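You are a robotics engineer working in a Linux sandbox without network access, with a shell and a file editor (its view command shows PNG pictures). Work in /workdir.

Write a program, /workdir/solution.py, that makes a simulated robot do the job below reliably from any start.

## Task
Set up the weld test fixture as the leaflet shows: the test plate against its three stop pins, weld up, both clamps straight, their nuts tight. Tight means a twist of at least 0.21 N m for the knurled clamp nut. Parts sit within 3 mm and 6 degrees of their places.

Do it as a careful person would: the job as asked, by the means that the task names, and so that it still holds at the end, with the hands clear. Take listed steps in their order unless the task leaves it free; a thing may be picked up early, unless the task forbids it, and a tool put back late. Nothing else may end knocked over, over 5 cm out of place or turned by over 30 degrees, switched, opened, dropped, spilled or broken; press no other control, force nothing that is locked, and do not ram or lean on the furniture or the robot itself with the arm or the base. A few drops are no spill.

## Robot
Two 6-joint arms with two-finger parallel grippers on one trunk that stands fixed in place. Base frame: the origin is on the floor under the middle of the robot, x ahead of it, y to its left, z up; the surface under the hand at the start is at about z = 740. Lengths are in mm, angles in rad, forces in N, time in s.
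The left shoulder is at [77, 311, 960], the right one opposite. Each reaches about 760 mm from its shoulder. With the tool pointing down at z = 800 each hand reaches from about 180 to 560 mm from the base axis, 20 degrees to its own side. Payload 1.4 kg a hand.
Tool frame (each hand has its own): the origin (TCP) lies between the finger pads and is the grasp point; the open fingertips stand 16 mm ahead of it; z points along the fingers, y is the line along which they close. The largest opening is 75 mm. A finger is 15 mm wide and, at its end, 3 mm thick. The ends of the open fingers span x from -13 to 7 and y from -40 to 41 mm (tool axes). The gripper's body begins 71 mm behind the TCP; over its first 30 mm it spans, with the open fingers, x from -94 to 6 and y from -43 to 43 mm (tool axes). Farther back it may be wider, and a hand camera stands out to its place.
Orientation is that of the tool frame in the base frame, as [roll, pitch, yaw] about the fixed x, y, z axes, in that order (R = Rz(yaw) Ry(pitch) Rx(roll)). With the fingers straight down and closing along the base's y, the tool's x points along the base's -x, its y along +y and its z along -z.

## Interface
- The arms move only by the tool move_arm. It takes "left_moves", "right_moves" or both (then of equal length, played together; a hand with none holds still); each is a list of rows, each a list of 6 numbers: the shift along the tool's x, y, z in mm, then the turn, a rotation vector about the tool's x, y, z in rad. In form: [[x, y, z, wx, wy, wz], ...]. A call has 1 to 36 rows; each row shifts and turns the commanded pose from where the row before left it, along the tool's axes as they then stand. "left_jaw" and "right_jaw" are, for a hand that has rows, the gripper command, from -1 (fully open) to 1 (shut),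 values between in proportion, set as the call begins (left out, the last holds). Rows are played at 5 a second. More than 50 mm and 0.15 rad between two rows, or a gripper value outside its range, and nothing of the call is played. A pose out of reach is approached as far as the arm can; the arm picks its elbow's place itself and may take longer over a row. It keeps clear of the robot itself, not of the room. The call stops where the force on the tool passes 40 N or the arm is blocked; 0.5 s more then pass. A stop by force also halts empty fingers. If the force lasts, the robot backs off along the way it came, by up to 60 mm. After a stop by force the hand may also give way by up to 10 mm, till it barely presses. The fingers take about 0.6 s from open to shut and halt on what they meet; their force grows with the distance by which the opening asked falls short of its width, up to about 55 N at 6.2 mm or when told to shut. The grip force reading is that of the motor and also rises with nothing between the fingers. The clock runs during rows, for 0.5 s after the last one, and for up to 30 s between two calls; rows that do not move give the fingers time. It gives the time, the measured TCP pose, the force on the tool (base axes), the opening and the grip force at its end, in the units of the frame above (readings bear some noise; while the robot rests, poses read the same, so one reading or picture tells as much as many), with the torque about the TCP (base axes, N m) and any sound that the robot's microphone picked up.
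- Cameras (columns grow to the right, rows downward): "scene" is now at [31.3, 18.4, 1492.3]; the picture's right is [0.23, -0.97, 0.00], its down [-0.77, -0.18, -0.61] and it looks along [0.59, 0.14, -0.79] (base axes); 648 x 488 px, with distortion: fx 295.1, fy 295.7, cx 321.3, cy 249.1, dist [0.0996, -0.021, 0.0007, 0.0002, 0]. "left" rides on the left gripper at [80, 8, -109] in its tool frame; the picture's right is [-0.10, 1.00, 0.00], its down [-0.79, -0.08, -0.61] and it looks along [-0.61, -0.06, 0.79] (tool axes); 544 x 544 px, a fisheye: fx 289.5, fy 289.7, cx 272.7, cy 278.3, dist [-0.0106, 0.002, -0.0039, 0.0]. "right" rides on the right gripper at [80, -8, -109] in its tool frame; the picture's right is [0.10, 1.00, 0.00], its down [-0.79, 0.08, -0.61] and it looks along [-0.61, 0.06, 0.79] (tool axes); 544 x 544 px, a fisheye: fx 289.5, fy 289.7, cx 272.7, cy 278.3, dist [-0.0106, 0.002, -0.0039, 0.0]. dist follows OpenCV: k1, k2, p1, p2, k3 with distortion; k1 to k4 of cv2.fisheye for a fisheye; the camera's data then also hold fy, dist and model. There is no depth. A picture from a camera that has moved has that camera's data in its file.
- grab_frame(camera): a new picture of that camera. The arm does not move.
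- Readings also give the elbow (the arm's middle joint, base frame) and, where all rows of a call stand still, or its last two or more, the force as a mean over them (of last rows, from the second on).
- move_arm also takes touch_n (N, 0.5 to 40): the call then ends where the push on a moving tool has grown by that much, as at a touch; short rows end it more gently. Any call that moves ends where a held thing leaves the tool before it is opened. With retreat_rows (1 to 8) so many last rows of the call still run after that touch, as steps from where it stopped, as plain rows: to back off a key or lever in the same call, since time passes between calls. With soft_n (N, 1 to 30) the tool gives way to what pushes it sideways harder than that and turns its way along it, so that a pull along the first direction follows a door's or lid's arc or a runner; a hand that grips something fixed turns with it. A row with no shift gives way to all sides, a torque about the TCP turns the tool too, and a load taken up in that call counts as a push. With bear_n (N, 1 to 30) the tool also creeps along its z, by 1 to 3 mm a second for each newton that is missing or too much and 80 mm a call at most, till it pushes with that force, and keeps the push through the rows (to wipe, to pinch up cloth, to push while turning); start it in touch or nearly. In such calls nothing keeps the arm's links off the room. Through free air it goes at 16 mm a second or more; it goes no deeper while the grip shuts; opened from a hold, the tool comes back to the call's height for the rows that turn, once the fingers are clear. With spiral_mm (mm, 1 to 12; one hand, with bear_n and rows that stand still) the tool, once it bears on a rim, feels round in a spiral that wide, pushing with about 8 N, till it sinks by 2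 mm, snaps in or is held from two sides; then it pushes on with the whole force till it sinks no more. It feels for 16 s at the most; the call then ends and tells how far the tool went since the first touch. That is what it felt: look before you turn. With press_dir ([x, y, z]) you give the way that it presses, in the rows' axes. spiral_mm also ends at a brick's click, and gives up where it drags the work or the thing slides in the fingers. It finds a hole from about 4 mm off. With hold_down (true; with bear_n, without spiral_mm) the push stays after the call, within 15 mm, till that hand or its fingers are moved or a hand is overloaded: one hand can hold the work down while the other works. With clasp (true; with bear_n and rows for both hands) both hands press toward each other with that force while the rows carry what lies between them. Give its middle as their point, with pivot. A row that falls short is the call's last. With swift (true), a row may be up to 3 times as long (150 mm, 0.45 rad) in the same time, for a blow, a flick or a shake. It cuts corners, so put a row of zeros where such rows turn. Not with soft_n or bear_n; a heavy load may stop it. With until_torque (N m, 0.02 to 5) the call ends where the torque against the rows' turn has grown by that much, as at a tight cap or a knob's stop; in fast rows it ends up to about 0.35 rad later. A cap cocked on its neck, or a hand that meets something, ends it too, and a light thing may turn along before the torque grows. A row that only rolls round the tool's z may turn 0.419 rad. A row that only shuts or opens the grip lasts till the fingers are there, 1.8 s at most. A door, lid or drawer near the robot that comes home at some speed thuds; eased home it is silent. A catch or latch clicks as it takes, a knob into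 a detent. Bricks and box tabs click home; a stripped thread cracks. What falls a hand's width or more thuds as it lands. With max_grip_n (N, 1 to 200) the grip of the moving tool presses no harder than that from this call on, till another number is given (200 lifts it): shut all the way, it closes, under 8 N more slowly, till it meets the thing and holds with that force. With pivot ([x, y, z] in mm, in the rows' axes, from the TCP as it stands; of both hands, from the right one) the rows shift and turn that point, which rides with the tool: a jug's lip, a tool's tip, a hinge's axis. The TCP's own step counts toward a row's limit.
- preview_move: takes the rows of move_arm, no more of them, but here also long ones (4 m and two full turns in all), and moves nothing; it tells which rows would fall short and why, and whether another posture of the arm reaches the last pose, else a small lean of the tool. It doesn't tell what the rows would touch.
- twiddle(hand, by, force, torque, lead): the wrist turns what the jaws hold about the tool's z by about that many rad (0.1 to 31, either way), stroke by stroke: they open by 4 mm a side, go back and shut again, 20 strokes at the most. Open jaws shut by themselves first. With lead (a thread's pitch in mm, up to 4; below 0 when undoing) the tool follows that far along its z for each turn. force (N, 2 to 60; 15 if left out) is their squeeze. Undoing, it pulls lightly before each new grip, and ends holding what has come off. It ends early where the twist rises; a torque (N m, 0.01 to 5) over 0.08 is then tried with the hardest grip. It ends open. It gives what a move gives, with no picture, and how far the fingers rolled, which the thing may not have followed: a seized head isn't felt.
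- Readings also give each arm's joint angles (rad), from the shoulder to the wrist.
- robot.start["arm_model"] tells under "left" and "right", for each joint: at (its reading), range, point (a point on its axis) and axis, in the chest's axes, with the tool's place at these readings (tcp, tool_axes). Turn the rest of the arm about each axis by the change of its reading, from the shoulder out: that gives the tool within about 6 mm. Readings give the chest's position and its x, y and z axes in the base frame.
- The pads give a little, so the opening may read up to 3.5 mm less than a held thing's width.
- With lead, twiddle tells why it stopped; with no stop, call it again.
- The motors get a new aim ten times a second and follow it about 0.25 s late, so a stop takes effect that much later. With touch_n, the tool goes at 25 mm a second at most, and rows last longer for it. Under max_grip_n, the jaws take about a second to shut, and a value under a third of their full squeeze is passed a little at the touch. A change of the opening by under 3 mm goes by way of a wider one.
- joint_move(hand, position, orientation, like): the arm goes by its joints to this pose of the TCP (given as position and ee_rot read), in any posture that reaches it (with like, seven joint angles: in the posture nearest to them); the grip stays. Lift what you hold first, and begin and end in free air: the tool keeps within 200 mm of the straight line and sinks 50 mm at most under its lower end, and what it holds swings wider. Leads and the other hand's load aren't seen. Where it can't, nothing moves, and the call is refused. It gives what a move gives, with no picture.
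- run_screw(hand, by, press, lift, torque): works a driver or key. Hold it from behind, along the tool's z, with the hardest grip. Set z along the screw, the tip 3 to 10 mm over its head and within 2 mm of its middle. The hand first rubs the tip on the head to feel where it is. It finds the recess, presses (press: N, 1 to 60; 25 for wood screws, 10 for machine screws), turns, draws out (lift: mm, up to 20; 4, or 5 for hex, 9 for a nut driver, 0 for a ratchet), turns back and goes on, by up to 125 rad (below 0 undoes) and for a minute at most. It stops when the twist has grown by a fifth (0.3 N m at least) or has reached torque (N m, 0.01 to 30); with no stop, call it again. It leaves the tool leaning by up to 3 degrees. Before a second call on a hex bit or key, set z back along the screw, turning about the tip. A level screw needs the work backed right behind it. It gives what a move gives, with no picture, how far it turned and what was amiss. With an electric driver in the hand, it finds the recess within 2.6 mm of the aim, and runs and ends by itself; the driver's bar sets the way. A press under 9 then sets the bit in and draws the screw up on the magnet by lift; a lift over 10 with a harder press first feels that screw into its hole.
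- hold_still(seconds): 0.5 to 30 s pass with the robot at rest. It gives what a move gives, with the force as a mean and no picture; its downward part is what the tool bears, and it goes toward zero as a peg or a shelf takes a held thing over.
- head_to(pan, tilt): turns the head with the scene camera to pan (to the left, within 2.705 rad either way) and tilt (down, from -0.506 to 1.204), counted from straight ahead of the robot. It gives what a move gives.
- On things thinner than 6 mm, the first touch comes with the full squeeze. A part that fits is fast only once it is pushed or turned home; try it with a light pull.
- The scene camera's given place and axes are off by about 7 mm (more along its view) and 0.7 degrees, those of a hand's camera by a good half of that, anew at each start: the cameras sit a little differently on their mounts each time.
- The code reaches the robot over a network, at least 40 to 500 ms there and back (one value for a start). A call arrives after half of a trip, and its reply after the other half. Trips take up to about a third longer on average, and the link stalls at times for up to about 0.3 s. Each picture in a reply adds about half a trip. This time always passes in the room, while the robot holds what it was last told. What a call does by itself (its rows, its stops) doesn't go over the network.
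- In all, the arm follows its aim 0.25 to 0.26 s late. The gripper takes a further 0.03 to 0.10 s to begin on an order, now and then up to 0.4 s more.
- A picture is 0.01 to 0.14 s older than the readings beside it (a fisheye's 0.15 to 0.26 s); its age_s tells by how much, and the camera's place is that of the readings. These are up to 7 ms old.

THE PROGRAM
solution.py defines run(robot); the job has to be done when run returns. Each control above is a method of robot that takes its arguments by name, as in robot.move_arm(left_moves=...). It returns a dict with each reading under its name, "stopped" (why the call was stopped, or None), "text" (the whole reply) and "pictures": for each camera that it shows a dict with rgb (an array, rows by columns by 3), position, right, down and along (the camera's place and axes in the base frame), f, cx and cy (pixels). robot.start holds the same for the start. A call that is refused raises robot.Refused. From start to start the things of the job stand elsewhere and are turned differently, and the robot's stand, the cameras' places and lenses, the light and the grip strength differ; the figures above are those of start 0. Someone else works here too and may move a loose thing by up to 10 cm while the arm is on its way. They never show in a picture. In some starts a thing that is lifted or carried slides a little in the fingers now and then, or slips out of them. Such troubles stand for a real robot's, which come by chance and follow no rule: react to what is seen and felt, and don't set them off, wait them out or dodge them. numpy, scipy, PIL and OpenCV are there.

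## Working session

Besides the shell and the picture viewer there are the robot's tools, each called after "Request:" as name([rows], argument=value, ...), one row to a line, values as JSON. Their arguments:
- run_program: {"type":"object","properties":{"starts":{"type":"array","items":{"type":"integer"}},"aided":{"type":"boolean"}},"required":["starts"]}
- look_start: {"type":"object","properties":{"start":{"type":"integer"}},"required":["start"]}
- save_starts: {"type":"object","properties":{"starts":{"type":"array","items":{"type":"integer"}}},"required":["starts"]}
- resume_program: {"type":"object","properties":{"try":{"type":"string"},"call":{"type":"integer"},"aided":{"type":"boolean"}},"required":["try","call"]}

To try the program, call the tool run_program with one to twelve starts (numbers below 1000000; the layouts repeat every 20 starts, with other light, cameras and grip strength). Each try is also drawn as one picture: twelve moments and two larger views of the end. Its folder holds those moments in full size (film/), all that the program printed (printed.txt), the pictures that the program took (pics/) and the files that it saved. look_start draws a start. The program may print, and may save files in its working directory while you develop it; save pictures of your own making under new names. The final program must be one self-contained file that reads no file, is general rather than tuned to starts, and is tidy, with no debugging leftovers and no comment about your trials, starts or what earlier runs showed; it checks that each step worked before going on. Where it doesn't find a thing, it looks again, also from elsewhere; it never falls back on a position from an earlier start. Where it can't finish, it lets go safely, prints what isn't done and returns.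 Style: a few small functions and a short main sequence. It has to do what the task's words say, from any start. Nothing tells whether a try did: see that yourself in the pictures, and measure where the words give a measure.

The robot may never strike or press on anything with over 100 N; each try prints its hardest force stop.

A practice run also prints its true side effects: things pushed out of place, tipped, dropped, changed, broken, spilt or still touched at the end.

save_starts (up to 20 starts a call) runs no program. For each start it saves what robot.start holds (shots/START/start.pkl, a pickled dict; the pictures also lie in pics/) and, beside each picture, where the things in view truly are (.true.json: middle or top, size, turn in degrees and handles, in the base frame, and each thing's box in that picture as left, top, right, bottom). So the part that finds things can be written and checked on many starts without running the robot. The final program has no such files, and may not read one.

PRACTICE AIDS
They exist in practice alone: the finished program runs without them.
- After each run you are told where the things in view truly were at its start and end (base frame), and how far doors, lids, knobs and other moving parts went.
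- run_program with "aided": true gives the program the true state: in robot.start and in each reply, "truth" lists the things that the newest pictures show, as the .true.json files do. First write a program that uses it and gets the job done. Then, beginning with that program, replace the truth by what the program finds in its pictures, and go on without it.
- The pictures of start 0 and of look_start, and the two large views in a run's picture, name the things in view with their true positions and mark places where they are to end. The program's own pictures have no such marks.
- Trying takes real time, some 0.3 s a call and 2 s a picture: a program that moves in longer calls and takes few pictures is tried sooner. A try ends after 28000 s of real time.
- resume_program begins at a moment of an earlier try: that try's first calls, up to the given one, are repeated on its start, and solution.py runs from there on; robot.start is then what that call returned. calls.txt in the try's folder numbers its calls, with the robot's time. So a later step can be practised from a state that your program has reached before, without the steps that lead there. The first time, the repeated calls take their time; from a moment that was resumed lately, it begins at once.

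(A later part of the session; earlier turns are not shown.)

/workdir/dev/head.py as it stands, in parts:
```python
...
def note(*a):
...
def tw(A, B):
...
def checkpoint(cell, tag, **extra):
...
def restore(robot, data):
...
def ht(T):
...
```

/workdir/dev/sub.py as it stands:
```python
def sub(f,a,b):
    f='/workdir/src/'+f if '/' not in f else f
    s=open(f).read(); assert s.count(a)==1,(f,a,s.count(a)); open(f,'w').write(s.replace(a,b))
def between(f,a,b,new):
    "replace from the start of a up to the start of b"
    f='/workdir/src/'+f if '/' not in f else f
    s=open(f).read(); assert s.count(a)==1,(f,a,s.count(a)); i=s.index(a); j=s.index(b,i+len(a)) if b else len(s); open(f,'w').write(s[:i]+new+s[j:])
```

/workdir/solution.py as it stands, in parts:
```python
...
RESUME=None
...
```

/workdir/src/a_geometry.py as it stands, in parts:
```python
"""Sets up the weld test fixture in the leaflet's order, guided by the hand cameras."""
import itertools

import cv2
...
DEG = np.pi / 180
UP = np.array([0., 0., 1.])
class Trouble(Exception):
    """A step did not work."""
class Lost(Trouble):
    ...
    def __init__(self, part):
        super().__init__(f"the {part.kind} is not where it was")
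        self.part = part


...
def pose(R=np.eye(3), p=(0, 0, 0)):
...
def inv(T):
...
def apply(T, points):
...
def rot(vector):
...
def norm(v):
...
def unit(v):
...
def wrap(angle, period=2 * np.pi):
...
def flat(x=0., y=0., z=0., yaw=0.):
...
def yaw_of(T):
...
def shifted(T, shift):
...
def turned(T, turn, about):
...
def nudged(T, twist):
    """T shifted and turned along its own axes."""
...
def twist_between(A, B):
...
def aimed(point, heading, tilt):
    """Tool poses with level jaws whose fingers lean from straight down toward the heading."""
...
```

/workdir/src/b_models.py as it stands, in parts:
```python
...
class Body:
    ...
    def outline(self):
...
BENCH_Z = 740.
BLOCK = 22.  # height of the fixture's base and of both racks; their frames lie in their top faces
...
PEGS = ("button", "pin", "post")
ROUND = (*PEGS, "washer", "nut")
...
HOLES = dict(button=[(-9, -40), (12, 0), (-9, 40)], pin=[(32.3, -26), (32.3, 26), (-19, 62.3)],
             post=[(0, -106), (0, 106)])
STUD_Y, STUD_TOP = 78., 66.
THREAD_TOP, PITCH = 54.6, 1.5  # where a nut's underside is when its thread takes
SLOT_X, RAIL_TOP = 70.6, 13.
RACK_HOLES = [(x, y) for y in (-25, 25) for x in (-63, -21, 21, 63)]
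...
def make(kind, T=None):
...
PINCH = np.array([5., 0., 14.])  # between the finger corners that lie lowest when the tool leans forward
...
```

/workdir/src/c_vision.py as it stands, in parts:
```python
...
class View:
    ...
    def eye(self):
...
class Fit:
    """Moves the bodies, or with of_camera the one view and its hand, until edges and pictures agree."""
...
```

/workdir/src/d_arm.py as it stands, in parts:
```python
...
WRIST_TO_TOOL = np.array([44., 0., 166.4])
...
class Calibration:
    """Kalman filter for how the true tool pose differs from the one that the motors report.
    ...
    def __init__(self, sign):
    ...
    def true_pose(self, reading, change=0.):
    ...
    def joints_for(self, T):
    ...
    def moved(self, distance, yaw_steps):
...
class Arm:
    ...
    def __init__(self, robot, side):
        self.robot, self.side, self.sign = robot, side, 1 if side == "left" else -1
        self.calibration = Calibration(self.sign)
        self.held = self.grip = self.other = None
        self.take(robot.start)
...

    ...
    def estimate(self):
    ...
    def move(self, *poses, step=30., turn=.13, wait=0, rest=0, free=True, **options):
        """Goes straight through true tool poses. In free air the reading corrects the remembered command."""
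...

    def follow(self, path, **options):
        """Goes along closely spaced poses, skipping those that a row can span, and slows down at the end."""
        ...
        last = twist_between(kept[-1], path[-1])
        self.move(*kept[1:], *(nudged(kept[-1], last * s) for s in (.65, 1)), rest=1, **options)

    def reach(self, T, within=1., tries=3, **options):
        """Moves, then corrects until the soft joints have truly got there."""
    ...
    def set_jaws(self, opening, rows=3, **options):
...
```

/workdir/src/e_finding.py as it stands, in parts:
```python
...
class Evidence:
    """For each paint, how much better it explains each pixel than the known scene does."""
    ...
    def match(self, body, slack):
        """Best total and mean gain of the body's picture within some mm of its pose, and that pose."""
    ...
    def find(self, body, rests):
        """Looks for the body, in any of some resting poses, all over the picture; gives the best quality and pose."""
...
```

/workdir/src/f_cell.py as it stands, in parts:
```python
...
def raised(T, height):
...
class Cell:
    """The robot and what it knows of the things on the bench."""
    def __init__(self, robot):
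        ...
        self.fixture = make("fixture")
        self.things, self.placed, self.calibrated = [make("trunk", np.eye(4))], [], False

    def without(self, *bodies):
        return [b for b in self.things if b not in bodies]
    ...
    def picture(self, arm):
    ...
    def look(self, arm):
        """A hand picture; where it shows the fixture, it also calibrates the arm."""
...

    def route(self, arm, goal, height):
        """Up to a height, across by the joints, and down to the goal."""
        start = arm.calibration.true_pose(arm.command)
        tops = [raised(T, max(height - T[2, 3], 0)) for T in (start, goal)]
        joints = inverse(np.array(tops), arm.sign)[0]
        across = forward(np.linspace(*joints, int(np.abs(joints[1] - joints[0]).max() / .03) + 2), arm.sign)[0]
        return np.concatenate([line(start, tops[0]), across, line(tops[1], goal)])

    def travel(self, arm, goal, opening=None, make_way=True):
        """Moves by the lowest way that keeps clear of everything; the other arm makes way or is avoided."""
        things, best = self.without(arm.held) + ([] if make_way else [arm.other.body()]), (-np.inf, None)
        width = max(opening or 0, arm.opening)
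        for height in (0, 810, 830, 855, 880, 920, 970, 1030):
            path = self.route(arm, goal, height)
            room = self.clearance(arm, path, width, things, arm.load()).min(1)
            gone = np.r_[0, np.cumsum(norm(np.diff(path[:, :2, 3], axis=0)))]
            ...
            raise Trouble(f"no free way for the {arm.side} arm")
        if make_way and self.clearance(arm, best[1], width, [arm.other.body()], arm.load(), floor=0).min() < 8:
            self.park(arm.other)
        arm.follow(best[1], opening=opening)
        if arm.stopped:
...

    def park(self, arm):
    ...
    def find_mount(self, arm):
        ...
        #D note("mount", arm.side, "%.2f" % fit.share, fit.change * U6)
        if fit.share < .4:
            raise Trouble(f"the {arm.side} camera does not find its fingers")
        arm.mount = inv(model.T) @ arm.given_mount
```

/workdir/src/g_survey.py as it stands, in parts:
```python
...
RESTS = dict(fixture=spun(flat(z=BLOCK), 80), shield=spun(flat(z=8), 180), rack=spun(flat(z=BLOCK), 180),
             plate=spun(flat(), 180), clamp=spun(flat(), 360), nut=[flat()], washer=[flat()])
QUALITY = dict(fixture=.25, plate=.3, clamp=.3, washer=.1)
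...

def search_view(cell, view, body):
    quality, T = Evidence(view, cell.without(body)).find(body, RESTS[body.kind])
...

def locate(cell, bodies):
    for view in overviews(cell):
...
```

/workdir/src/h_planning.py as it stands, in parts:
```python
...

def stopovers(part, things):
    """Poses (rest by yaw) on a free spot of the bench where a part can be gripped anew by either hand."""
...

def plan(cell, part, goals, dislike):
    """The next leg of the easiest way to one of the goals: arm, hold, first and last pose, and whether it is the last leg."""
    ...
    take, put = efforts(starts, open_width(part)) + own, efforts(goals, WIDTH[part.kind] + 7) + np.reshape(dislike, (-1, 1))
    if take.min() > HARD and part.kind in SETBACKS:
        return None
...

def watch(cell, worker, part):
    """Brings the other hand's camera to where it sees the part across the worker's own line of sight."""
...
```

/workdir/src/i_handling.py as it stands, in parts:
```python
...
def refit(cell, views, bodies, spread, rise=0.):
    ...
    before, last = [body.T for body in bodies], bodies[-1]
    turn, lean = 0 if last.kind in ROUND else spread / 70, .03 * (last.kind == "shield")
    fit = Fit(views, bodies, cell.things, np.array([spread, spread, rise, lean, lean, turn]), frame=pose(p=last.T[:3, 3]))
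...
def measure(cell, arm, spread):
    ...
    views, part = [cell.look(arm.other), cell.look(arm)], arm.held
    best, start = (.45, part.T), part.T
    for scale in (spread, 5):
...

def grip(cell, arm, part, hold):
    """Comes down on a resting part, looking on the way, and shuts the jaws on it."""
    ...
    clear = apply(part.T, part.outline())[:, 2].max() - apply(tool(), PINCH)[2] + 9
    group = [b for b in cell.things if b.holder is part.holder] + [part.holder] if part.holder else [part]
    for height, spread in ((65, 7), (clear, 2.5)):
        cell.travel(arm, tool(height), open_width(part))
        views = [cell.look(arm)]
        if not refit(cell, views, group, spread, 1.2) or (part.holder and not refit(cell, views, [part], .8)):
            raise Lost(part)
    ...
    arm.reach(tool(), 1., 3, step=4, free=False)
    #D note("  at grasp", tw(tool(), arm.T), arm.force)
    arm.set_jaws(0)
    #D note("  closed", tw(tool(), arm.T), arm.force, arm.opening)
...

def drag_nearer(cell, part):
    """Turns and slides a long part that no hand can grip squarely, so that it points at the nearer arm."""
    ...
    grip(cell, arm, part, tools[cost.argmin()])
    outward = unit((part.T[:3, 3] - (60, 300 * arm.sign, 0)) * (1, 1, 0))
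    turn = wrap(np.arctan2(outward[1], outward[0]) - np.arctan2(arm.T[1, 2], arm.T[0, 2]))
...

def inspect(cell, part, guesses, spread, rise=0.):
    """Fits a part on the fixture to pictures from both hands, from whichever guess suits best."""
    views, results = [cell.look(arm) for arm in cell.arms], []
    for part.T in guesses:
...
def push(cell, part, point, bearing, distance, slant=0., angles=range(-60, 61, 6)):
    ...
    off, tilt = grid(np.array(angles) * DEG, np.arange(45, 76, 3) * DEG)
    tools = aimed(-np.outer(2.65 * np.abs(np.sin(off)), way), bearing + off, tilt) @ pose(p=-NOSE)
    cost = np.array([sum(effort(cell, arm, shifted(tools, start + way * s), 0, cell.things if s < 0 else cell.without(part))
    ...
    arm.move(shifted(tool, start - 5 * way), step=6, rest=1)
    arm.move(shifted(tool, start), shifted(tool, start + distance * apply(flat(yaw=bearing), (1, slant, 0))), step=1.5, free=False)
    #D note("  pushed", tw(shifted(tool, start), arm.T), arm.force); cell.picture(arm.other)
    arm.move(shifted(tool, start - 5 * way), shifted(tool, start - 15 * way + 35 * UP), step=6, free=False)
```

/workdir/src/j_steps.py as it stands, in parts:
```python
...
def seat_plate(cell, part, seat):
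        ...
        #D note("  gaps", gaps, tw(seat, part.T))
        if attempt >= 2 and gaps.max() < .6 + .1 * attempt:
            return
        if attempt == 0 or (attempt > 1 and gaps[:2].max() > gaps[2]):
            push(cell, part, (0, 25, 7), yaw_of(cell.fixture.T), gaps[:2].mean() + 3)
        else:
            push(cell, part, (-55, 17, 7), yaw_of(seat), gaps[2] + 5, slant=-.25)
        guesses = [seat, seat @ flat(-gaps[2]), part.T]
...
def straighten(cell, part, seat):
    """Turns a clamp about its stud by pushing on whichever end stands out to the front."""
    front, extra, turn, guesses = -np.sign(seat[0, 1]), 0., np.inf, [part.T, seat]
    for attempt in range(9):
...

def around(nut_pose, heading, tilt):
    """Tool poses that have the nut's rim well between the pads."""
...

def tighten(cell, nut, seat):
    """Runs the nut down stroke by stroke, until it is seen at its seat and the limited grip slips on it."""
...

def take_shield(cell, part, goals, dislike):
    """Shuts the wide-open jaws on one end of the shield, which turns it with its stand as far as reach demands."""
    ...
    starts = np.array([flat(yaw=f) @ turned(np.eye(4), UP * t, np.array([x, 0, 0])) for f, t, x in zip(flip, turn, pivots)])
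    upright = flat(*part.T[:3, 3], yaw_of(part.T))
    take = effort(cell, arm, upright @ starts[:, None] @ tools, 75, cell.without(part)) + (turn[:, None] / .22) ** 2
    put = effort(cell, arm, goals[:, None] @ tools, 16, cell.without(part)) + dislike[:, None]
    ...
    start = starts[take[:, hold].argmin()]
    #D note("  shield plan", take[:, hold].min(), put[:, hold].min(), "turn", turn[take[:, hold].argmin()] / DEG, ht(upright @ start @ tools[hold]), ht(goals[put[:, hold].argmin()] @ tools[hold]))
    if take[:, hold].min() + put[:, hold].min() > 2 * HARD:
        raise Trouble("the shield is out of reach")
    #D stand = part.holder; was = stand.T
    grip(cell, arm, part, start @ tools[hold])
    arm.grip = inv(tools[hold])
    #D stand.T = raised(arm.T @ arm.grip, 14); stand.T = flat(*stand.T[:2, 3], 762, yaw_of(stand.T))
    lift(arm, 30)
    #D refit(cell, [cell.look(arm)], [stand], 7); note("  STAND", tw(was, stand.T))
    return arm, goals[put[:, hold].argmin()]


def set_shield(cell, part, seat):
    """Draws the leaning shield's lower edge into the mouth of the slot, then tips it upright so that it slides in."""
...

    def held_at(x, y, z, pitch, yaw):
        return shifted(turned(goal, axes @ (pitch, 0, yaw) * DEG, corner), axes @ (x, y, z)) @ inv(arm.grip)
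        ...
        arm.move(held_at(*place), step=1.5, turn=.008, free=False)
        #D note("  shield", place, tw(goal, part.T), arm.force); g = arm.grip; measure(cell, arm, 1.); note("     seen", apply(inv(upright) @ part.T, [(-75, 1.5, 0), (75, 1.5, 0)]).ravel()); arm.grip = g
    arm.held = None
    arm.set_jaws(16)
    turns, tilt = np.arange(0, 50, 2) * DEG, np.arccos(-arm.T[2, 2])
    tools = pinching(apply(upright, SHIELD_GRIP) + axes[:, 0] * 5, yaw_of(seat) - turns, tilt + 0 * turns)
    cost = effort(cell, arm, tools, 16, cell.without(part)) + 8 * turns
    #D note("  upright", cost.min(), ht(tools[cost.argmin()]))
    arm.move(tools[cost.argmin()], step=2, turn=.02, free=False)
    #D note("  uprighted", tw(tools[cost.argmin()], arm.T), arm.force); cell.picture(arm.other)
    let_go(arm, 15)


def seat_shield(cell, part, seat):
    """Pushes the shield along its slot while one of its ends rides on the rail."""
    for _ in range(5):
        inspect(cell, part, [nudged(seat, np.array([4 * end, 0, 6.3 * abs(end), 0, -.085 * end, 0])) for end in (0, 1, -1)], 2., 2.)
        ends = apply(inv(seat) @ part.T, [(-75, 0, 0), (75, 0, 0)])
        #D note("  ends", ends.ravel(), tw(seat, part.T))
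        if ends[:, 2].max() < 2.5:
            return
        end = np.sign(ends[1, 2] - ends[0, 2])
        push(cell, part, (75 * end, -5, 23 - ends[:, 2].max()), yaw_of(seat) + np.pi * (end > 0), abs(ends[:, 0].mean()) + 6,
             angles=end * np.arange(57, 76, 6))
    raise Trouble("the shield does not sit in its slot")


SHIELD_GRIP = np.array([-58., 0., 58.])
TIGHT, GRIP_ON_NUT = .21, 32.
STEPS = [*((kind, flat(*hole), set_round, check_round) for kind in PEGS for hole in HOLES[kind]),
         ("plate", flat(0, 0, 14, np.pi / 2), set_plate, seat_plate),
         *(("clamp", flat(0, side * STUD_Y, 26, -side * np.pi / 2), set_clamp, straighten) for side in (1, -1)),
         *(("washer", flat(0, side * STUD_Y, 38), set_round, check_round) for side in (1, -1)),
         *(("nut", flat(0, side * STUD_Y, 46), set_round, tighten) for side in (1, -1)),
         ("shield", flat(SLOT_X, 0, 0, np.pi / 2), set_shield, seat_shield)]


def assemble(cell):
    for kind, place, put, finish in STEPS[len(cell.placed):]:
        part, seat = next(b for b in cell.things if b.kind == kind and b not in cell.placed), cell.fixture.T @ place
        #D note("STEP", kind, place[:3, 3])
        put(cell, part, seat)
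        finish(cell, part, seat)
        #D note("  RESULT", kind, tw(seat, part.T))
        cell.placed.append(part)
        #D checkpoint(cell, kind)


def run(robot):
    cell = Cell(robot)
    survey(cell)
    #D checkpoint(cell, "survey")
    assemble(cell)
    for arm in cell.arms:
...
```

View /workdir/tmp/a.png

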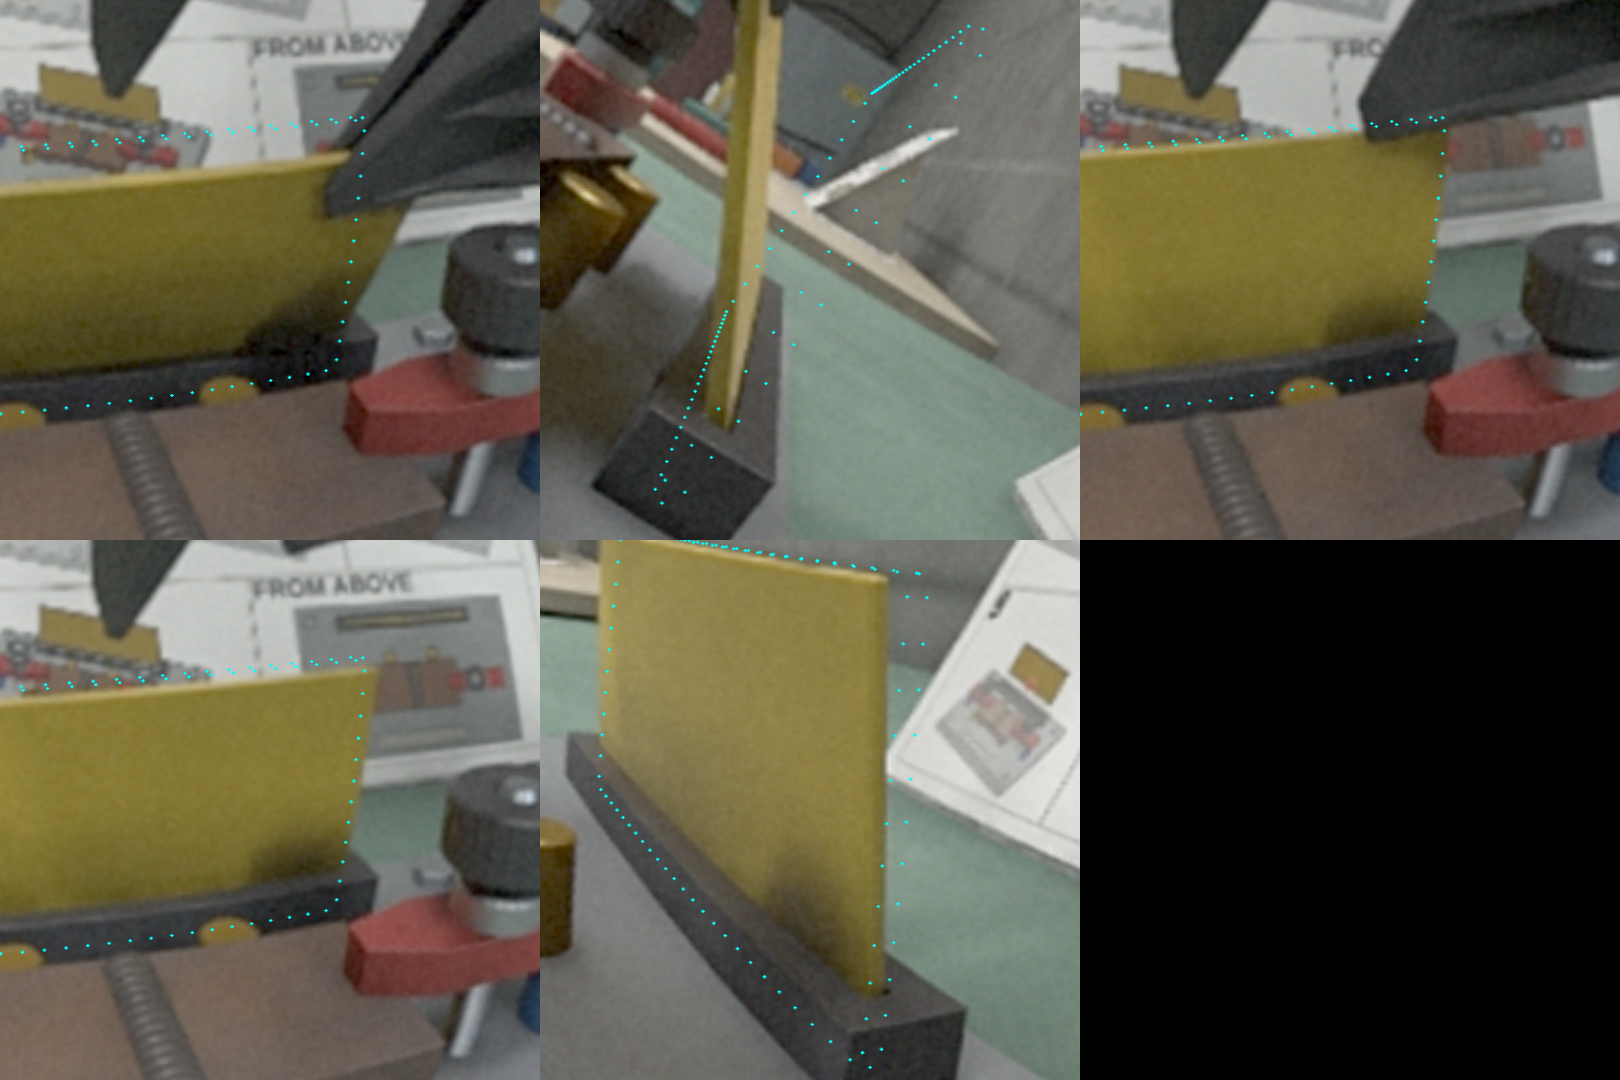

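```bash
cd /workdir && cp -r src old/src_009 && python3 - <<'E'
import sys; sys.path.insert(0,'dev')
from sub import *
# ---- moving
between('f_cell.py','    def route(self','        joints = inverse','''    def route(self, arm, goal, height):
        """Up to a height, drawn in as far as reach demands, across by the joints, and down to the goal."""
        def top(T):
            inward = unit((arm.shoulder - apply(T, -WRIST_TO_TOOL)) * (1, 1, 0))
            poses = shifted(raised(T, max(height - T[2, 3], 0)), np.outer(range(0, 150, 5), inward))
            return poses[np.minimum(arm.calibration.joints_for(poses)[1], min(arm.calibration.joints_for(T)[1], 0)).argmax()]

        start = arm.calibration.true_pose(arm.command)
        tops = top(start), top(goal)
''')
sub('f_cell.py','''    def travel(self, arm, goal, opening=None, make_way=True):
        """Moves by the lowest way that keeps clear of everything; the other arm makes way or is avoided."""
''','''    def ready_jaws(self, arm, opening):
        """Lifts the hand until nothing is in the fingers' way, and sets their opening."""
        tools = shifted(arm.T, np.outer(range(0, 90, 10), UP))
        room = np.min([self.clearance(arm, tools, width, self.things).min(1) for width in np.linspace(arm.opening, opening, 6)], 0)
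        level = np.minimum(room, 4).argmax()
        if level:
            arm.move(tools[level], step=15)
        arm.set_jaws(opening, 2)

    def travel(self, arm, goal, opening=None, make_way=True):
        """Moves by the lowest way that keeps clear of everything; the other arm makes way or is avoided."""
        if opening is not None and abs(opening - arm.opening) > 2:
            self.ready_jaws(arm, opening)
''')
sub('f_cell.py','''        width = max(opening or 0, arm.opening)
''','')
sub('f_cell.py','self.clearance(arm, path, width, things','self.clearance(arm, path, arm.opening, things')
sub('f_cell.py','self.clearance(arm, best[1], width,','self.clearance(arm, best[1], arm.opening,')
sub('f_cell.py','arm.follow(best[1], opening=opening)','arm.follow(best[1])')
sub('f_cell.py','''        if fit.share < .4:
            raise Trouble(f"the {arm.side} camera does not find its fingers")
        arm.mount = inv(model.T) @ arm.given_mount''','''        if fit.share > .4:
            arm.mount = inv(model.T) @ arm.given_mount''')
sub('d_arm.py','def follow(self, path, **options):','def follow(self, path):')
sub('d_arm.py','for s in (.65, 1)), rest=1, **options)','for s in (.65, 1)), rest=1)')
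sub('d_arm.py','''        self.calibration = Calibration(self.sign)
''','''        self.calibration, self.shoulder = Calibration(self.sign), np.array([60, 300 * self.sign, 960])
''')
sub('a_geometry.py','''        super().__init__(f"the {part.kind} is not where it was")
        self.part = part
''','''        super().__init__(f"the {part.kind} is not where it was")
''')

# ---- survey
between('g_survey.py','def search_view(',None,'''def together(cell, body):
    """The body and, if it is a holder or sits in one, all else that moves with it; the holder comes last."""
    holder = body.holder or body
    return [b for b in cell.things if b.holder is holder] + [holder]


def locate(cell, bodies):
    """Finds things that stand on the bench, from as many viewpoints as it takes; gives the last view."""
    for view in overviews(cell):
        for body in list(bodies):
            unknown = [member for b in bodies for member in together(cell, b)]
            quality, T = Evidence(view, cell.without(*unknown)).find(body, RESTS[body.kind])
            if quality > QUALITY.get(body.kind, .15):
                (move_in_mind if body in cell.things else add_to_cell)(cell, view, body, T)
                bodies.remove(body)
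        if not bodies:
            return
    raise Trouble("not found: " + ", ".join(body.kind for body in bodies))
''')
between('g_survey.py','def locate(',None,'''def enter(cell, view, body):
    """Enters a newly found thing among the known ones, and with it what stands behind, under or in it."""
    cell.things.append(body)
    if body.kind == "fixture":
        board = make("leaflet", body.T @ flat(175, 10, -BLOCK))
        board.T = Evidence(view, cell.things).match(board, 100)[2]
        Fit([view], [board], cell.things, np.array([15, 15, 0, 0, 0, .08]))
        #D note("  leaflet", tw(body.T, board.T))
        cell.things.append(board)
    if body.kind == "shield":
        body.holder = make("stand", raised(body.T, 14))
        cell.things.append(body.holder)
    if body.kind == "rack":
        evidence = Evidence(view, cell.things)
        for hole in RACK_HOLES:
            pegs = [make(kind, body.T @ flat(*hole)) for kind in PEGS]
            cell.things.append(max(pegs, key=lambda peg: evidence.match(peg, 2)[1]))
            cell.things[-1].holder = body


def relocate(cell, body, T):
    """Gives a known thing, and all that moves with it, a new place."""
    members = together(cell, body)
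    turn = wrap(yaw_of(T) - yaw_of(body.T), np.pi if len(members) > 1 else 2 * np.pi)
    motion = flat(*T[:3, 3], turn) @ pose(p=-body.T[:3, 3])
    #D note("  MOVED", body.kind, tw(body.T, motion @ body.T))
    for member in members:
        member.T = motion @ member.T


def locate(cell, bodies):
    """Finds things that stand on the bench, from as many viewpoints as it takes."""
    for view in overviews(cell):
        for body in list(bodies):
            unknown = [member for b in bodies for member in together(cell, b)]
            quality, T = Evidence(view, cell.without(*unknown)).find(body, RESTS[body.kind])
            if quality < QUALITY.get(body.kind, .15):
                continue
            bodies.remove(body)
            if body in cell.things:
                relocate(cell, body, T)
            else:
                body.T = T
                enter(cell, view, body)
        if not bodies:
            return
    raise Trouble("not found: " + ", ".join(body.kind for body in bodies))


def survey(cell):
    locate(cell, [cell.fixture, make("shield"), make("rack")])
    for arm in cell.arms:
        cell.find_mount(arm)
        cell.calibrate(arm)
        cell.park(arm)
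    cell.calibrated = True
    find_moved(cell)
    locate(cell, [make(kind) for kind in ("plate", "clamp", "clamp", "nut", "nut", "washer", "washer")])


def find_moved(cell, *ignored):
    """Looks over the bench, and finds those loose things anew that have left their places."""
    loose = [b for b in cell.without(cell.fixture, *cell.placed, *ignored) if b.kind in RESTS]
    evidence = Evidence(next(overviews(cell)), cell.without(*(m for b in loose for m in together(cell, b))))
    #D note("  presence", [(b.kind, "%.2f" % evidence.match(b, 6)[1]) for b in loose])
    gone = [b for b in loose if evidence.match(b, 6)[1] < QUALITY.get(b.kind, .3)]
    if gone:
        locate(cell, gone)


''')

# ---- planning
between('h_planning.py','def stopovers(','def plan(','''def resting(part, R):
    """The pose in which the part, turned by R, touches the plane z = 0."""
    return pose(R, -UP * (part.outline() @ R[2]).min())


def upright(part):
    return part.T[2, 2] > .7


def free_spot(things):
    return max(grid(range(300, 480, 20), range(-120, 121, 20), [BENCH_Z]).T,
               key=lambda p: min(gap(p + 5 * UP, things), 85) - .25 * norm(p[:2] - (400, 0)))


def stopovers(part, things):
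    """Poses (rest by yaw) on a free spot of the bench where a part can be gripped anew by either hand."""
    spot, quarters = free_spot(things), range(1 if upright(part) or part.kind not in ROUND else 4)
    return np.array([shifted(YAWS[::2] @ resting(part, rot((0, k * np.pi / 2, 0))), spot) for k in quarters])


''')
sub('h_planning.py','''    if take.min() > HARD and part.kind in SETBACKS:''','''    if take.min() > HARD:''')
sub('h_planning.py','''def watch(cell''','''def look_closely(cell, point):
    """A picture of a place on the bench or fixture, from the hand that gets near it most easily."""
    back, heading, tilt = grid((0, 50, 100, 150), np.arange(-80, 81, 10) * DEG, np.arange(10, 61, 10) * DEG)
    tools = pinching(np.c_[point[0] - back * np.cos(heading), point[1] - back * np.sin(heading), 845 + 0 * back], heading, tilt)
    cost = np.array([effort(cell, arm, tools, 75, cell.things) + back / 30 for arm in cell.arms])
    if cost.min() > 2 * HARD:
        raise Trouble("a part lies out of reach")
    arm = cell.arms[cost.min(1).argmin()]
    cell.travel(arm, tools[cost.min(0).argmin()], 75)
    return cell.look(arm)


def watch(cell''')

# ---- handling
sub('i_handling.py','0 if last.kind in ROUND else spread / 70,','0 if last.kind in ROUND and upright(last) else spread / 70,')
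between('i_handling.py','''    best, start = (.45''','def grip(','''    best, start = (.42, None), part.T
    for scale in (spread, 5, 12):
        part.T = start
        fit = Fit(views, [part], cell.things, scale * np.array([1, .7, 1, .005, .02, .005]), frame=arm.T @ pose(p=PINCH))
        #D note("  measure", part.kind, scale, "%.2f/%d" % (fit.share, fit.count), tw(start, part.T))
        if fit.share > best[0]:
            best = fit.share + .1, part.T
        if best[0] > .75:
            break
    if best[1] is None:
        arm.estimate()
        raise Trouble(f"the {part.kind} has shifted in the fingers")
    arm.grip = inv(arm.T) @ best[1]
    arm.estimate()


''')
sub('i_handling.py','''    group = [b for b in cell.things if b.holder is part.holder] + [part.holder] if part.holder else [part]
''','')
sub('i_handling.py','refit(cell, views, group, spread, 1.2)','refit(cell, views, together(cell, part), spread, 1.2)')
sub('i_handling.py','(part.T[:3, 3] - (60, 300 * arm.sign, 0))','(part.T[:3, 3] - arm.shoulder)')
sub('i_handling.py','''def drag_nearer(''','''def put_aside(cell, arm):
    """Lays what the hand holds on a free spot of the bench."""
    part, things = arm.held, cell.without(arm.held)
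    goals = shifted(YAWS @ resting(part, part.T[:3, :3]), free_spot(things))
    goal = goals[effort(cell, arm, goals @ inv(arm.grip), arm.opening + 10, things).argmin()]
    cell.travel(arm, raised(goal, 15) @ inv(arm.grip))
    set_down(cell, arm, goal)


def drag_nearer(''')
sub('i_handling.py','aimed(-np.outer(2.65 * np.abs(np.sin(off)), way)','aimed(-np.outer(2.65 * np.abs(np.sin(off)) + 2.2 * np.cos(off), way)')
between('i_handling.py','''    arm.move(shifted(tool, start), shifted''','''    #D note("  pushed"''','''    stroke, aim = apply(flat(yaw=bearing), (1, slant, 0)), distance - 1
    arm.move(shifted(tool, start - way), shifted(tool, start + aim * stroke), step=1.5, free=False)
    for _ in range(4):
        short = distance - (apply(arm.T, NOSE) - apply(tool, NOSE) - start) @ way
        #D note("  short %.1f" % short)
        if short < .4:
            break
        aim += min(short, 1.)
        arm.move(shifted(tool, start + aim * stroke), free=False)
''')
sub('i_handling.py','''arm.force); cell.picture(arm.other)
    arm.move(shifted(tool, start - 5''','''arm.force)
    arm.move(shifted(tool, start - 5''')

# ---- steps
sub('j_steps.py','''        if attempt >= 2 and gaps.max() < .6 + .1 * attempt:
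            return
        if attempt == 0 or (attempt > 1 and gaps[:2].max() > gaps[2]):
            push(cell, part, (0, 25, 7), yaw_of(cell.fixture.T), gaps[:2].mean() + 3)
        else:
            push(cell, part, (-55, 17, 7), yaw_of(seat), gaps[2] + 5, slant=-.25)''','''        if gaps.max() < (1.6 if part in cell.placed else .4) + .15 * attempt:
            return
        if gaps[:2].max() > gaps[2] or gaps[:2].min() > 2:
            push(cell, part, (0, 25, 7), yaw_of(cell.fixture.T), gaps[:2].mean() + 3.5)
        else:
            push(cell, part, (-55, 17, 7), yaw_of(seat), gaps[2] + 3.5, slant=-.25)''')
between('j_steps.py','''    front, extra, turn, guesses''','def around(','''    front, extra, turn, guesses = -np.sign(seat[0, 1]), 0., np.inf, [part.T]
    for attempt in range(9):
        inspect(cell, part, guesses + [seat], 4.)
        turn, before = turn_from(seat, part) - .7 * DEG, turn  # the nut will drag it a little clockwise
        #D note("  clamp", tw(seat, part.T))
        if abs(turn) < (2.2 + .2 * attempt + (part in cell.placed)) * DEG:
            return
        extra, lever = extra + .6 if turn / before > .6 else 0., -32 if turn * front < 0 else 16
        play = np.clip(1 + front * twist_between(seat, part.T)[1], 0, 2)
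        push(cell, part, (lever, 11 * front, 8), yaw_of(seat) + turn / 2 - front * np.pi / 2, .9 * abs(lever * turn) + play + extra)
        guesses = [seat @ flat(yaw=turn * .6)]
    raise Trouble("a clamp is not straight")


''')
between('j_steps.py','def tighten(','def take_shield(','''def recheck(cell, nut):
    """Makes sure that the plate and this nut's clamp still lie right, while they can yet be moved."""
    for part, (kind, place, _, finish) in zip(cell.placed, STEPS):
        if kind == "plate" or (kind == "clamp" and norm(part.T[:2, 3] - nut.T[:2, 3]) < 20):
            finish(cell, part, cell.fixture.T @ place)


def tighten(cell, nut, seat):
    """Runs the nut down stroke by stroke, until it is seen at its seat and has twice withstood twice the twist asked."""
    recheck(cell, nut)
    arm, tilt, headings = plan_stroke(cell, nut, seat)
    #D note("  strokes", arm.side, tilt / DEG, headings[[0, -1]] / DEG)
    cell.travel(arm, raised(around(nut.T, headings[-1], tilt), 25), 44)
    cell.park(arm.other)
    cell.look(arm)
    height, firm, done = nut.T[2, 3] - seat[2, 3], 0, len(headings) - 1
    for stroke in range(int(12 * 2 * np.pi / np.ptp(headings))):
        nut.T = raised(seat, height)
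        arm.move(*around(nut.T, headings[done::-1], tilt), step=16 if stroke else 8, opening=44, wait=2, free=False)
        if stroke % 3 == 0 and refit(cell, [cell.look(arm)], [nut], .4, 1.5):
            height = nut.T[2, 3] - seat[2, 3]
        arc = around(raised(seat, height), headings, tilt)
        arm.move(arc[0], arc[0], *arc, step=16, opening=0, free=False, until_torque=2 * TIGHT, max_grip_n=32 if height > .6 else 200)
        done = np.abs(wrap(headings - np.arctan2(arm.T[1, 2], arm.T[0, 2]))).argmin()
        #D note("  stroke", stroke, "h %.1f" % height, done, tw(arc[done], arm.T), arm.torque[2], arm.opening)
        height = max(height - PITCH * (headings[0] - headings[done]) / (2 * np.pi), 0)
        firm += height < 1.2 and (bool(arm.stopped) or arm.torque[2] > 2 * TIGHT)
        if firm == 2:
            break
    let_go(arm, 14)
    watch(cell, arm, nut)
    check_round(cell, nut, seat)
    #D for b, step in zip(cell.placed, STEPS):
    #D     if b.kind == "plate" or (b.kind == "clamp" and norm(b.T[:2, 3] - nut.T[:2, 3]) < 20): inspect(cell, b, [b.T], 3.); note("  after", b.kind, tw(cell.fixture.T @ step[1], b.T))
    if firm < 2:
        raise Trouble("a nut does not get tight")


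''')
between('j_steps.py','''    #D stand = part.holder; was''','''def set_shield(''','''    stand = part.holder
    grip(cell, arm, part, start @ tools[hold])
    arm.grip = inv(tools[hold])
    arm.estimate()
    if stand:
        cell.displaced[stand], stand.T = cell.displaced.get(stand, stand.T), flat(*part.T[:2, 3], stand.T[2, 3], yaw_of(part.T))
    lift(arm, 30)


''')
sub('j_steps.py','''    upright = flat(*part.T[:3, 3], yaw_of(part.T))
    take = effort(cell, arm, upright @ starts''','''    plumb = flat(*part.T[:3, 3], yaw_of(part.T))
    take = effort(cell, arm, plumb @ starts''')
sub('j_steps.py','ht(upright @ start','ht(plumb @ start')
between('j_steps.py','def set_shield(','''    def held_at''','''def straddling(cell, part, seat):
    """The right hand's pose, and its opening, in which the fingers loosely hold the seated shield plumb."""
    turn, tilt = grid(np.arange(0, 46, 2) * DEG, np.arange(56, 80, 3) * DEG)
    tools = pinching(apply(seat, SHIELD_GRIP + 5 * UP - np.outer(np.tan(turn), (0, 6.5, 0))), yaw_of(seat) - turn, tilt)
    cost = effort(cell, cell.right, tools, 16, cell.without(part)) + 8 * turn
    #D note("  straddle", cost.min(), ht(tools[cost.argmin()]))
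    return tools[cost.argmin()], 6 + 16 * np.tan(turn[cost.argmin()])


def set_shield(cell, part, seat):
    """Draws the leaning shield's lower edge into the mouth of the slot, then tips it upright so that it slides in."""
    arm, leans, axes = cell.right, np.arange(4, 36, 2) * DEG, cell.fixture.T[:3, :3]
    corner = apply(seat, (-75, 0, RAIL_TOP))
    goals = np.array([turned(raised(seat, RAIL_TOP), -axes[:, 1] * lean, corner) for lean in leans])
    if not arm.held:
        take_shield(cell, part, goals, leans * 12)
    goal = goals[np.argmin(effort(cell, arm, goals @ inv(arm.grip), 16, cell.without(part)) + leans * 12)]
    #D note("  lean", tw(seat, goal))

''')
between('j_steps.py','''        #D note("  shield", place''','def seat_shield(','''        #D note("  shield", place, tw(goal, part.T), arm.force)
    #D g = arm.grip; measure(cell, arm, 1.); note("     seen", apply(inv(raised(seat, 13)) @ part.T, [(-75, 1.5, 0), (75, 1.5, 0)]).ravel())
    tool, opening = straddling(cell, part, seat)
    arm.held = None
    arm.set_jaws(opening)
    arm.move(tool, step=2, turn=.02, free=False)
    #D note("  uprighted", tw(tool, arm.T), arm.force); cell.picture(arm.other)
    let_go(arm, 15)
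    part.T = seat


''')
between('j_steps.py','def seat_shield(',None,'''def seat_shield(cell, part, seat):
    """Pushes the shield along its slot while one of its ends rides on the rail, and stands it plumb."""
    for attempt in range(6):
        riding = [nudged(seat, np.array([4 * end, 0, 6.3, 0, -.085 * end, 0])) for end in (1, -1)]
        inspect(cell, part, [T @ pose(rot((lean, 0, 0))) for T in (seat, *riding) for lean in (-.04, .04)], 2., 2.)
        ends, lean = apply(inv(seat) @ part.T, [(-75, 0, 0), (75, 0, 0)]), twist_between(seat, part.T)[3]
        #D note("  ends", ends.ravel(), tw(seat, part.T))
        end = np.sign(ends[1, 2] - ends[0, 2])
        if ends[:, 2].max() > 2.5:
            push(cell, part, (75 * end, -5, 23 - ends[:, 2].max()), yaw_of(seat) + np.pi * (end > 0), abs(ends[:, 0].mean()) + 4,
                 angles=end * np.arange(57, 76, 6))
        elif abs(lean) > 2.5 * DEG and attempt < 3:
            tool, opening = straddling(cell, part, seat)
            tool = shifted(tool, seat[:3, 1] * np.sign(lean) * (1 + attempt / 2))
            cell.travel(cell.right, raised(tool, 25), opening + 20)
            cell.look(cell.right)
            cell.right.reach(tool, step=5)
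            cell.right.set_jaws(opening)
            let_go(cell.right, 15)
        else:
            return
    raise Trouble("the shield does not sit in its slot")


def turn_back(cell, stand, home):
    """Pushes the shield's stand round again if the grip on the shield has turned it much."""
    for _ in range(4):
        if abs(turn_from(home, stand)) > 15 * DEG and not refit(cell, [look_closely(cell, stand.T[:3, 3])], [stand], 12.):
            locate(cell, [stand])
        turn = turn_from(home, stand)
        #D note("  STAND", tw(home, stand.T))
        if abs(turn) < 18 * DEG:
            return
        side = -np.sign(stand.T[0, 1])
        push(cell, stand, (72 * side * np.sign(turn), 22 * side, -9), yaw_of(stand.T) - side * np.pi / 2 - turn / 3, 115 * (abs(turn) - .15))
        stand.T = turned(stand.T, UP * (np.sign(turn) * 16 * DEG - turn), apply(stand.T, (-40 * side * np.sign(turn), 0, 0)))
    raise Trouble("the shield's stand is still turned")


SHIELD_GRIP = np.array([-58., 0., 58.])
TIGHT = .21
STEPS = [*((kind, flat(*hole), set_round, check_round) for kind in PEGS for hole in HOLES[kind]),
         ("plate", flat(0, 0, 14, np.pi / 2), set_plate, seat_plate),
         *(("clamp", flat(0, side * STUD_Y, 26, -side * np.pi / 2), set_clamp, straighten) for side in (1, -1)),
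         *(("washer", flat(0, side * STUD_Y, 38), set_round, check_round) for side in (1, -1)),
         *(("nut", flat(0, side * STUD_Y, 46), set_round, tighten) for side in (1, -1)),
         ("shield", flat(SLOT_X, 0, 0, np.pi / 2), set_shield, seat_shield)]


''')
sub('f_cell.py','''        self.things, self.placed, self.calibrated = [make("trunk", np.eye(4))], [], False
''','''        self.things, self.placed, self.calibrated = [make("trunk", np.eye(4))], [], False
        self.displaced = {}  # where things stood before the work shifted them
''')
sub('g_survey.py','''             plate=spun''','''             stand=spun(flat(z=BLOCK), 180), plate=spun''')
open('src/k_main.py','w').write('''# ---------------------------------------------------------------- getting over mishaps

def find_again(cell, part, seat):
    """Looks for a part where it was, at its seat, and then all over the bench, however it may have come to lie."""
    views, guesses = [], (part.T, seat)
    cell.things = cell.without(part)
    for part.T in guesses:
        views.append(look_closely(cell, part.T[:3, 3]))
        if refit(cell, views[-1:], [part], 3., 3.) > .62:
            return cell.things.append(part)
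    part.holder, rests = None, RESTS.get(part.kind)
    if part.kind in ROUND:
        rests = [flat(), resting(part, rot((0, np.pi, 0))), *spun(resting(part, rot((0, np.pi / 2, 0))), 360, 20)]
    for view in itertools.chain(views, overviews(cell)):
        for least in (.08, .25):
            quality, T = Evidence(view, cell.things).find(part, rests[:1] if part.kind == "washer" else rests)
            if quality < least:
                break
            part.T, view = T, look_closely(cell, T[:3, 3])
        else:
            #D note("  FOUND", part.T[:3, 3], part.T[:3, 2])
            return cell.things.append(part)
    raise Trouble(f"the {part.kind} is not to be found")


def is_at(seat, part):
    """Whether the part lies so near its seat that the second half of its step can bring it home."""
    across, above = dict(plate=(13, 2.8), nut=(3, 12), shield=(10, 10)).get(part.kind, (2.8, 2.8))
    offset = part.T[:3, 3] - seat[:3, 3]
    return upright(part) and norm(offset[:2]) < across and -2.8 < offset[2] < above


def free_hands(cell, keep=None):
    for arm in cell.arms:
        if arm.held and arm.held.kind != keep:
            put_aside(cell, arm)
        elif not arm.held and arm.T[2, 3] < BENCH_Z + 110:
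            let_go(arm)


def recover(cell, part, seat):
    """Gets the hands free and the places of things known again; tells whether the part is at its seat."""
    free_hands(cell, keep="shield")
    if cell.right.held:
        return False
    find_moved(cell, *([] if part.holder else [part]))
    find_again(cell, part, seat)
    return is_at(seat, part)


def do_step(cell, kind, place, put, finish):
    part, seat = next(b for b in cell.without(*cell.placed) if b.kind == kind), cell.fixture.T @ place
    #D note("STEP", kind, place[:3, 3])
    for attempt in range(ATTEMPTS):
        try:
            if not (attempt and recover(cell, part, seat)):
                put(cell, part, seat)
            finish(cell, part, seat)
            #D note("  RESULT", kind, tw(seat, part.T))
            return cell.placed.append(part)
        except (Trouble, cell.robot.Refused) as trouble:
            print(f"Trying again: {trouble}.")
            #D note("TROUBLE", trouble, [f.name for f in _tb.extract_tb(trouble.__traceback__)])
    raise Trouble(f"the {kind} could not be set")


ATTEMPTS = 7
#D ATTEMPTS = 4


def assemble(cell):
    for step in STEPS[len(cell.placed):]:
        do_step(cell, *step)
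        #D checkpoint(cell, step[0])
    for stand, home in cell.displaced.items():
        turn_back(cell, stand, home)


def clear_hands(cell):
    for action in (free_hands, lambda c: c.park(c.right), lambda c: c.park(c.left)) * 2:
        with contextlib.suppress(Trouble, cell.robot.Refused):
            action(cell)


def run(robot):
    cell = Cell(robot)
    #D if RESUME: cell = restore(robot, RESUME)[0]
    try:
        #D if not RESUME: survey(cell); checkpoint(cell, "survey")
        #D """
        survey(cell)
        #D """
        assemble(cell)
        print("The fixture is set up.")
    except (Trouble, robot.Refused) as trouble:
        print(f"Stopped: {trouble}. Not done:", ", ".join(step[0] for step in STEPS[len(cell.placed):]) or "tidying up")
    clear_hands(cell)
''')
sub('a_geometry.py','import itertools\n','import contextlib\nimport itertools\n')
E
sed -i "s/cell = Cell(robot)/cell = Cell(robot)/" src/k_main.py; time python3 dev/fake.py 9 2>&1 | tail -8; grep -v -e look -e travel -e refit -e measure -e stroke tmp/fake.log | tail -32; grep -e TROUBLE -e presence tmp/fake.log
```

```text
Stopped: not found: stand. Not done: button, button, button, pin, pin, pin, post, post, plate, clamp, clamp, washer, washer, nut, nut, shield
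0   find fixture [('0.45', array([620., -10.]))]
0   leaflet [190.7  10.4 -22.    0.   -0.   -0.1]
0   find shield [('0.38', array([ 740., -301.]))]
0   find rack [('0.22', array([491., 194.])), ('0.05', array([477., 152.])), ('-0.01', array([605., 259.]))]
0 mount left 0.88 [-0.4 -0.1  0.1 -0.   0.1 -0. ]
0 mount right 0.84 [ 0.5 -0.   0.1 -0.  -0.2  0. ]
0   presence [('shield', '0.52'), ('stand', '0.11'), ('rack', '0.43')]
0   find stand [('0.06', array([651., 262.])), ('0.07', array([ 736., -299.]))]
0   find stand [('0.06', array([651., 262.])), ('0.07', array([ 736., -299.]))]
0   find stand [('0.06', array([651., 262.])), ('0.07', array([ 736., -299.]))]
0   find stand []
0   find stand [('0.12', array([ 737., -300.]))]
0   find stand [('0.09', array([ 737., -300.]))]
0   find stand []
0   find stand []
0   find stand [('0.08', array([652., 256.]))]
0   find stand [('0.10', array([651., 250.]))]
0   find stand []
0   presence [('shield', '0.52'), ('stand', '0.11'), ('rack', '0.43')]
real	0m21.850s
user	0m38.644s
sys	0m0.922s
```

```bash
cd /workdir && python3 - <<'E'
import sys; sys.path.insert(0,'dev')
from sub import *
sub('g_survey.py','''stand=spun(flat(z=BLOCK), 180), plate=spun''','''plate=spun''')
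sub('g_survey.py','''    if gone:
        locate(cell, gone)''','''    if gone:
        with contextlib.suppress(Trouble):  # each is looked for more closely when its turn comes
            locate(cell, gone)''')
between('j_steps.py','def turn_back(','SHIELD_GRIP = ','''def turn_back(cell, stand, home):
    """Pushes the shield's stand round again if the grip on the shield has turned it much."""
    guesses = [stand.T, home]
    for _ in range(4):
        inspect(cell, stand, guesses, 8., views=[look_closely(cell, stand.T[:3, 3])])
        turn, side = turn_from(home, stand), -np.sign(stand.T[0, 1])
        #D note("  STAND", tw(home, stand.T))
        if abs(turn) < 18 * DEG:
            return
        end = side * np.sign(turn)
        push(cell, stand, (72 * end, 22 * side, -9), yaw_of(stand.T) - side * np.pi / 2 - turn / 3, 115 * (abs(turn) - .15))
        guesses = [turned(stand.T, -UP * turn * share, apply(stand.T, (-40 * end, 0, 0))) for share in (.25, .5, .75, 1)]
    raise Trouble("the shield's stand is still turned")


''')
sub('i_handling.py','''def inspect(cell, part, guesses, spread, rise=0.):
    """Fits a part on the fixture to pictures from both hands, from whichever guess suits best."""
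    views, results = [cell.look(arm) for arm in cell.arms], []''','''def inspect(cell, part, guesses, spread, rise=0., views=None):
    """Fits a resting part to pictures, by default from both hands, from whichever guess suits best."""
    views, results = views or [cell.look(arm) for arm in cell.arms], []''')
E
time python3 dev/fake.py 9 2>&1 | tail -8; grep -v -e look -e travel -e refit -e measure -e stroke tmp/fake.log | tail -32; grep -e TROUBLE -e presence tmp/fake.log
```

```text
The fixture is set up.
0 STEP nut [  0. -78.  46.]
0   plan nut right take 0.1 on 0.1 direct 0.1 from [ 555 -353  751] h-6 t36 to [620 -88 828] h18 t36 True
0   at grasp [-0.   0.1 -0.  -0.   0.   0. ] [0. 0. 0.]
0   closed [-0.   0.1 -0.  -0.   0.   0. ] [0. 0. 0.] 32.0
0   watch 0 35 0.58
0   hover [-0.  -0.1 15.4 -0.   0.  -0. ] [0. 0. 0.]
0   down [ 0.  -0.   5.4 -0.   0.  -0. ] [0. 0. 0.]
0   home [ 0. -0. -2. -0.  0. -0.] [0. 0. 0.]
0   gaps [0.3 0.3 0.2] [-0.   0.1  0.   0.  -0.  -0. ]
0   clamp [-0.  -0.1  0.  -0.   0.   2.6]
0   watch 142 12 0.34
0   after plate [ 0.  -0.1  0.   0.  -0.  -0.1]
0   after clamp [-0.   0.1  0.  -0.   0.   2.6]
0   RESULT nut [ 0.2 -0.1 -0.1  0.  -0.  -0. ]
0 CHECKPOINT nut
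0 STEP shield [70.6  0.   0. ]
0   shield plan 11.820617435502749 7.107215058689301 turn 41.0 [ 723 -249  806] h-43 t66 [667 -68 828] h80 t68
0   at grasp [-0.   0.2 -0.  -0.   0.   0. ] [0. 0. 0.]
0   closed [-0.   0.2 -0.  -0.   0.   0. ] [0. 0. 0.] 3.0
0   lean [  0.   0.  13.   0. -24.   0.]
0   watch 3 66 0.92
0   shield (1.5, 5, -4, 1.5, -0.4) [ 2.   5.  -2.1  1.5  0.  -0.4] [0. 0. 0.]
0   shield (-2.5, -3, -4, 1.5, -0.4) [-2.  -3.  -2.1  1.5  0.  -0.4] [0. 0. 0.]
0   shield (-2.5, -2.5, -4, -0.5, -0.4) [-2.  -2.5 -4.7 -0.5  0.  -0.4] [0. 0. 0.]
0   shield (-2.5, -1.5, -4, -0.5, 0.7) [-3.4 -1.5 -4.7 -0.5  0.   0.7] [0. 0. 0.]
0      seen [-76.9   3.8  -4.4  73.1   5.4  -5.9]
0   straddle 3.386807356233632 [693 -68 825] h72 t77
0   uprighted [-0.   0.1 -0.1 -0.   0.   0. ] [0. 0. 0.]
0   ends [-75.1  -0.   -0.1  74.9   0.1  -0.2] [-0.  -0.1 -0.2 -0.1  0.   0. ]
0   RESULT shield [-0.  -0.1 -0.2 -0.1  0.   0. ]
0 CHECKPOINT shield
0   STAND [-0.2  0.3  0.   0.   0.  -0. ]
0   presence [('shield', '0.52'), ('rack', '0.43')]
real	2m21.351s
user	4m12.111s
sys	0m3.408s
```

```bash
cd /workdir && python3 build.py dev && df -h /workdir | tail -1 && du -sh runs/009_start0
```

```text
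/dev/vda        252G  2.4G   79G   3% /
90M	runs/009_start0
```

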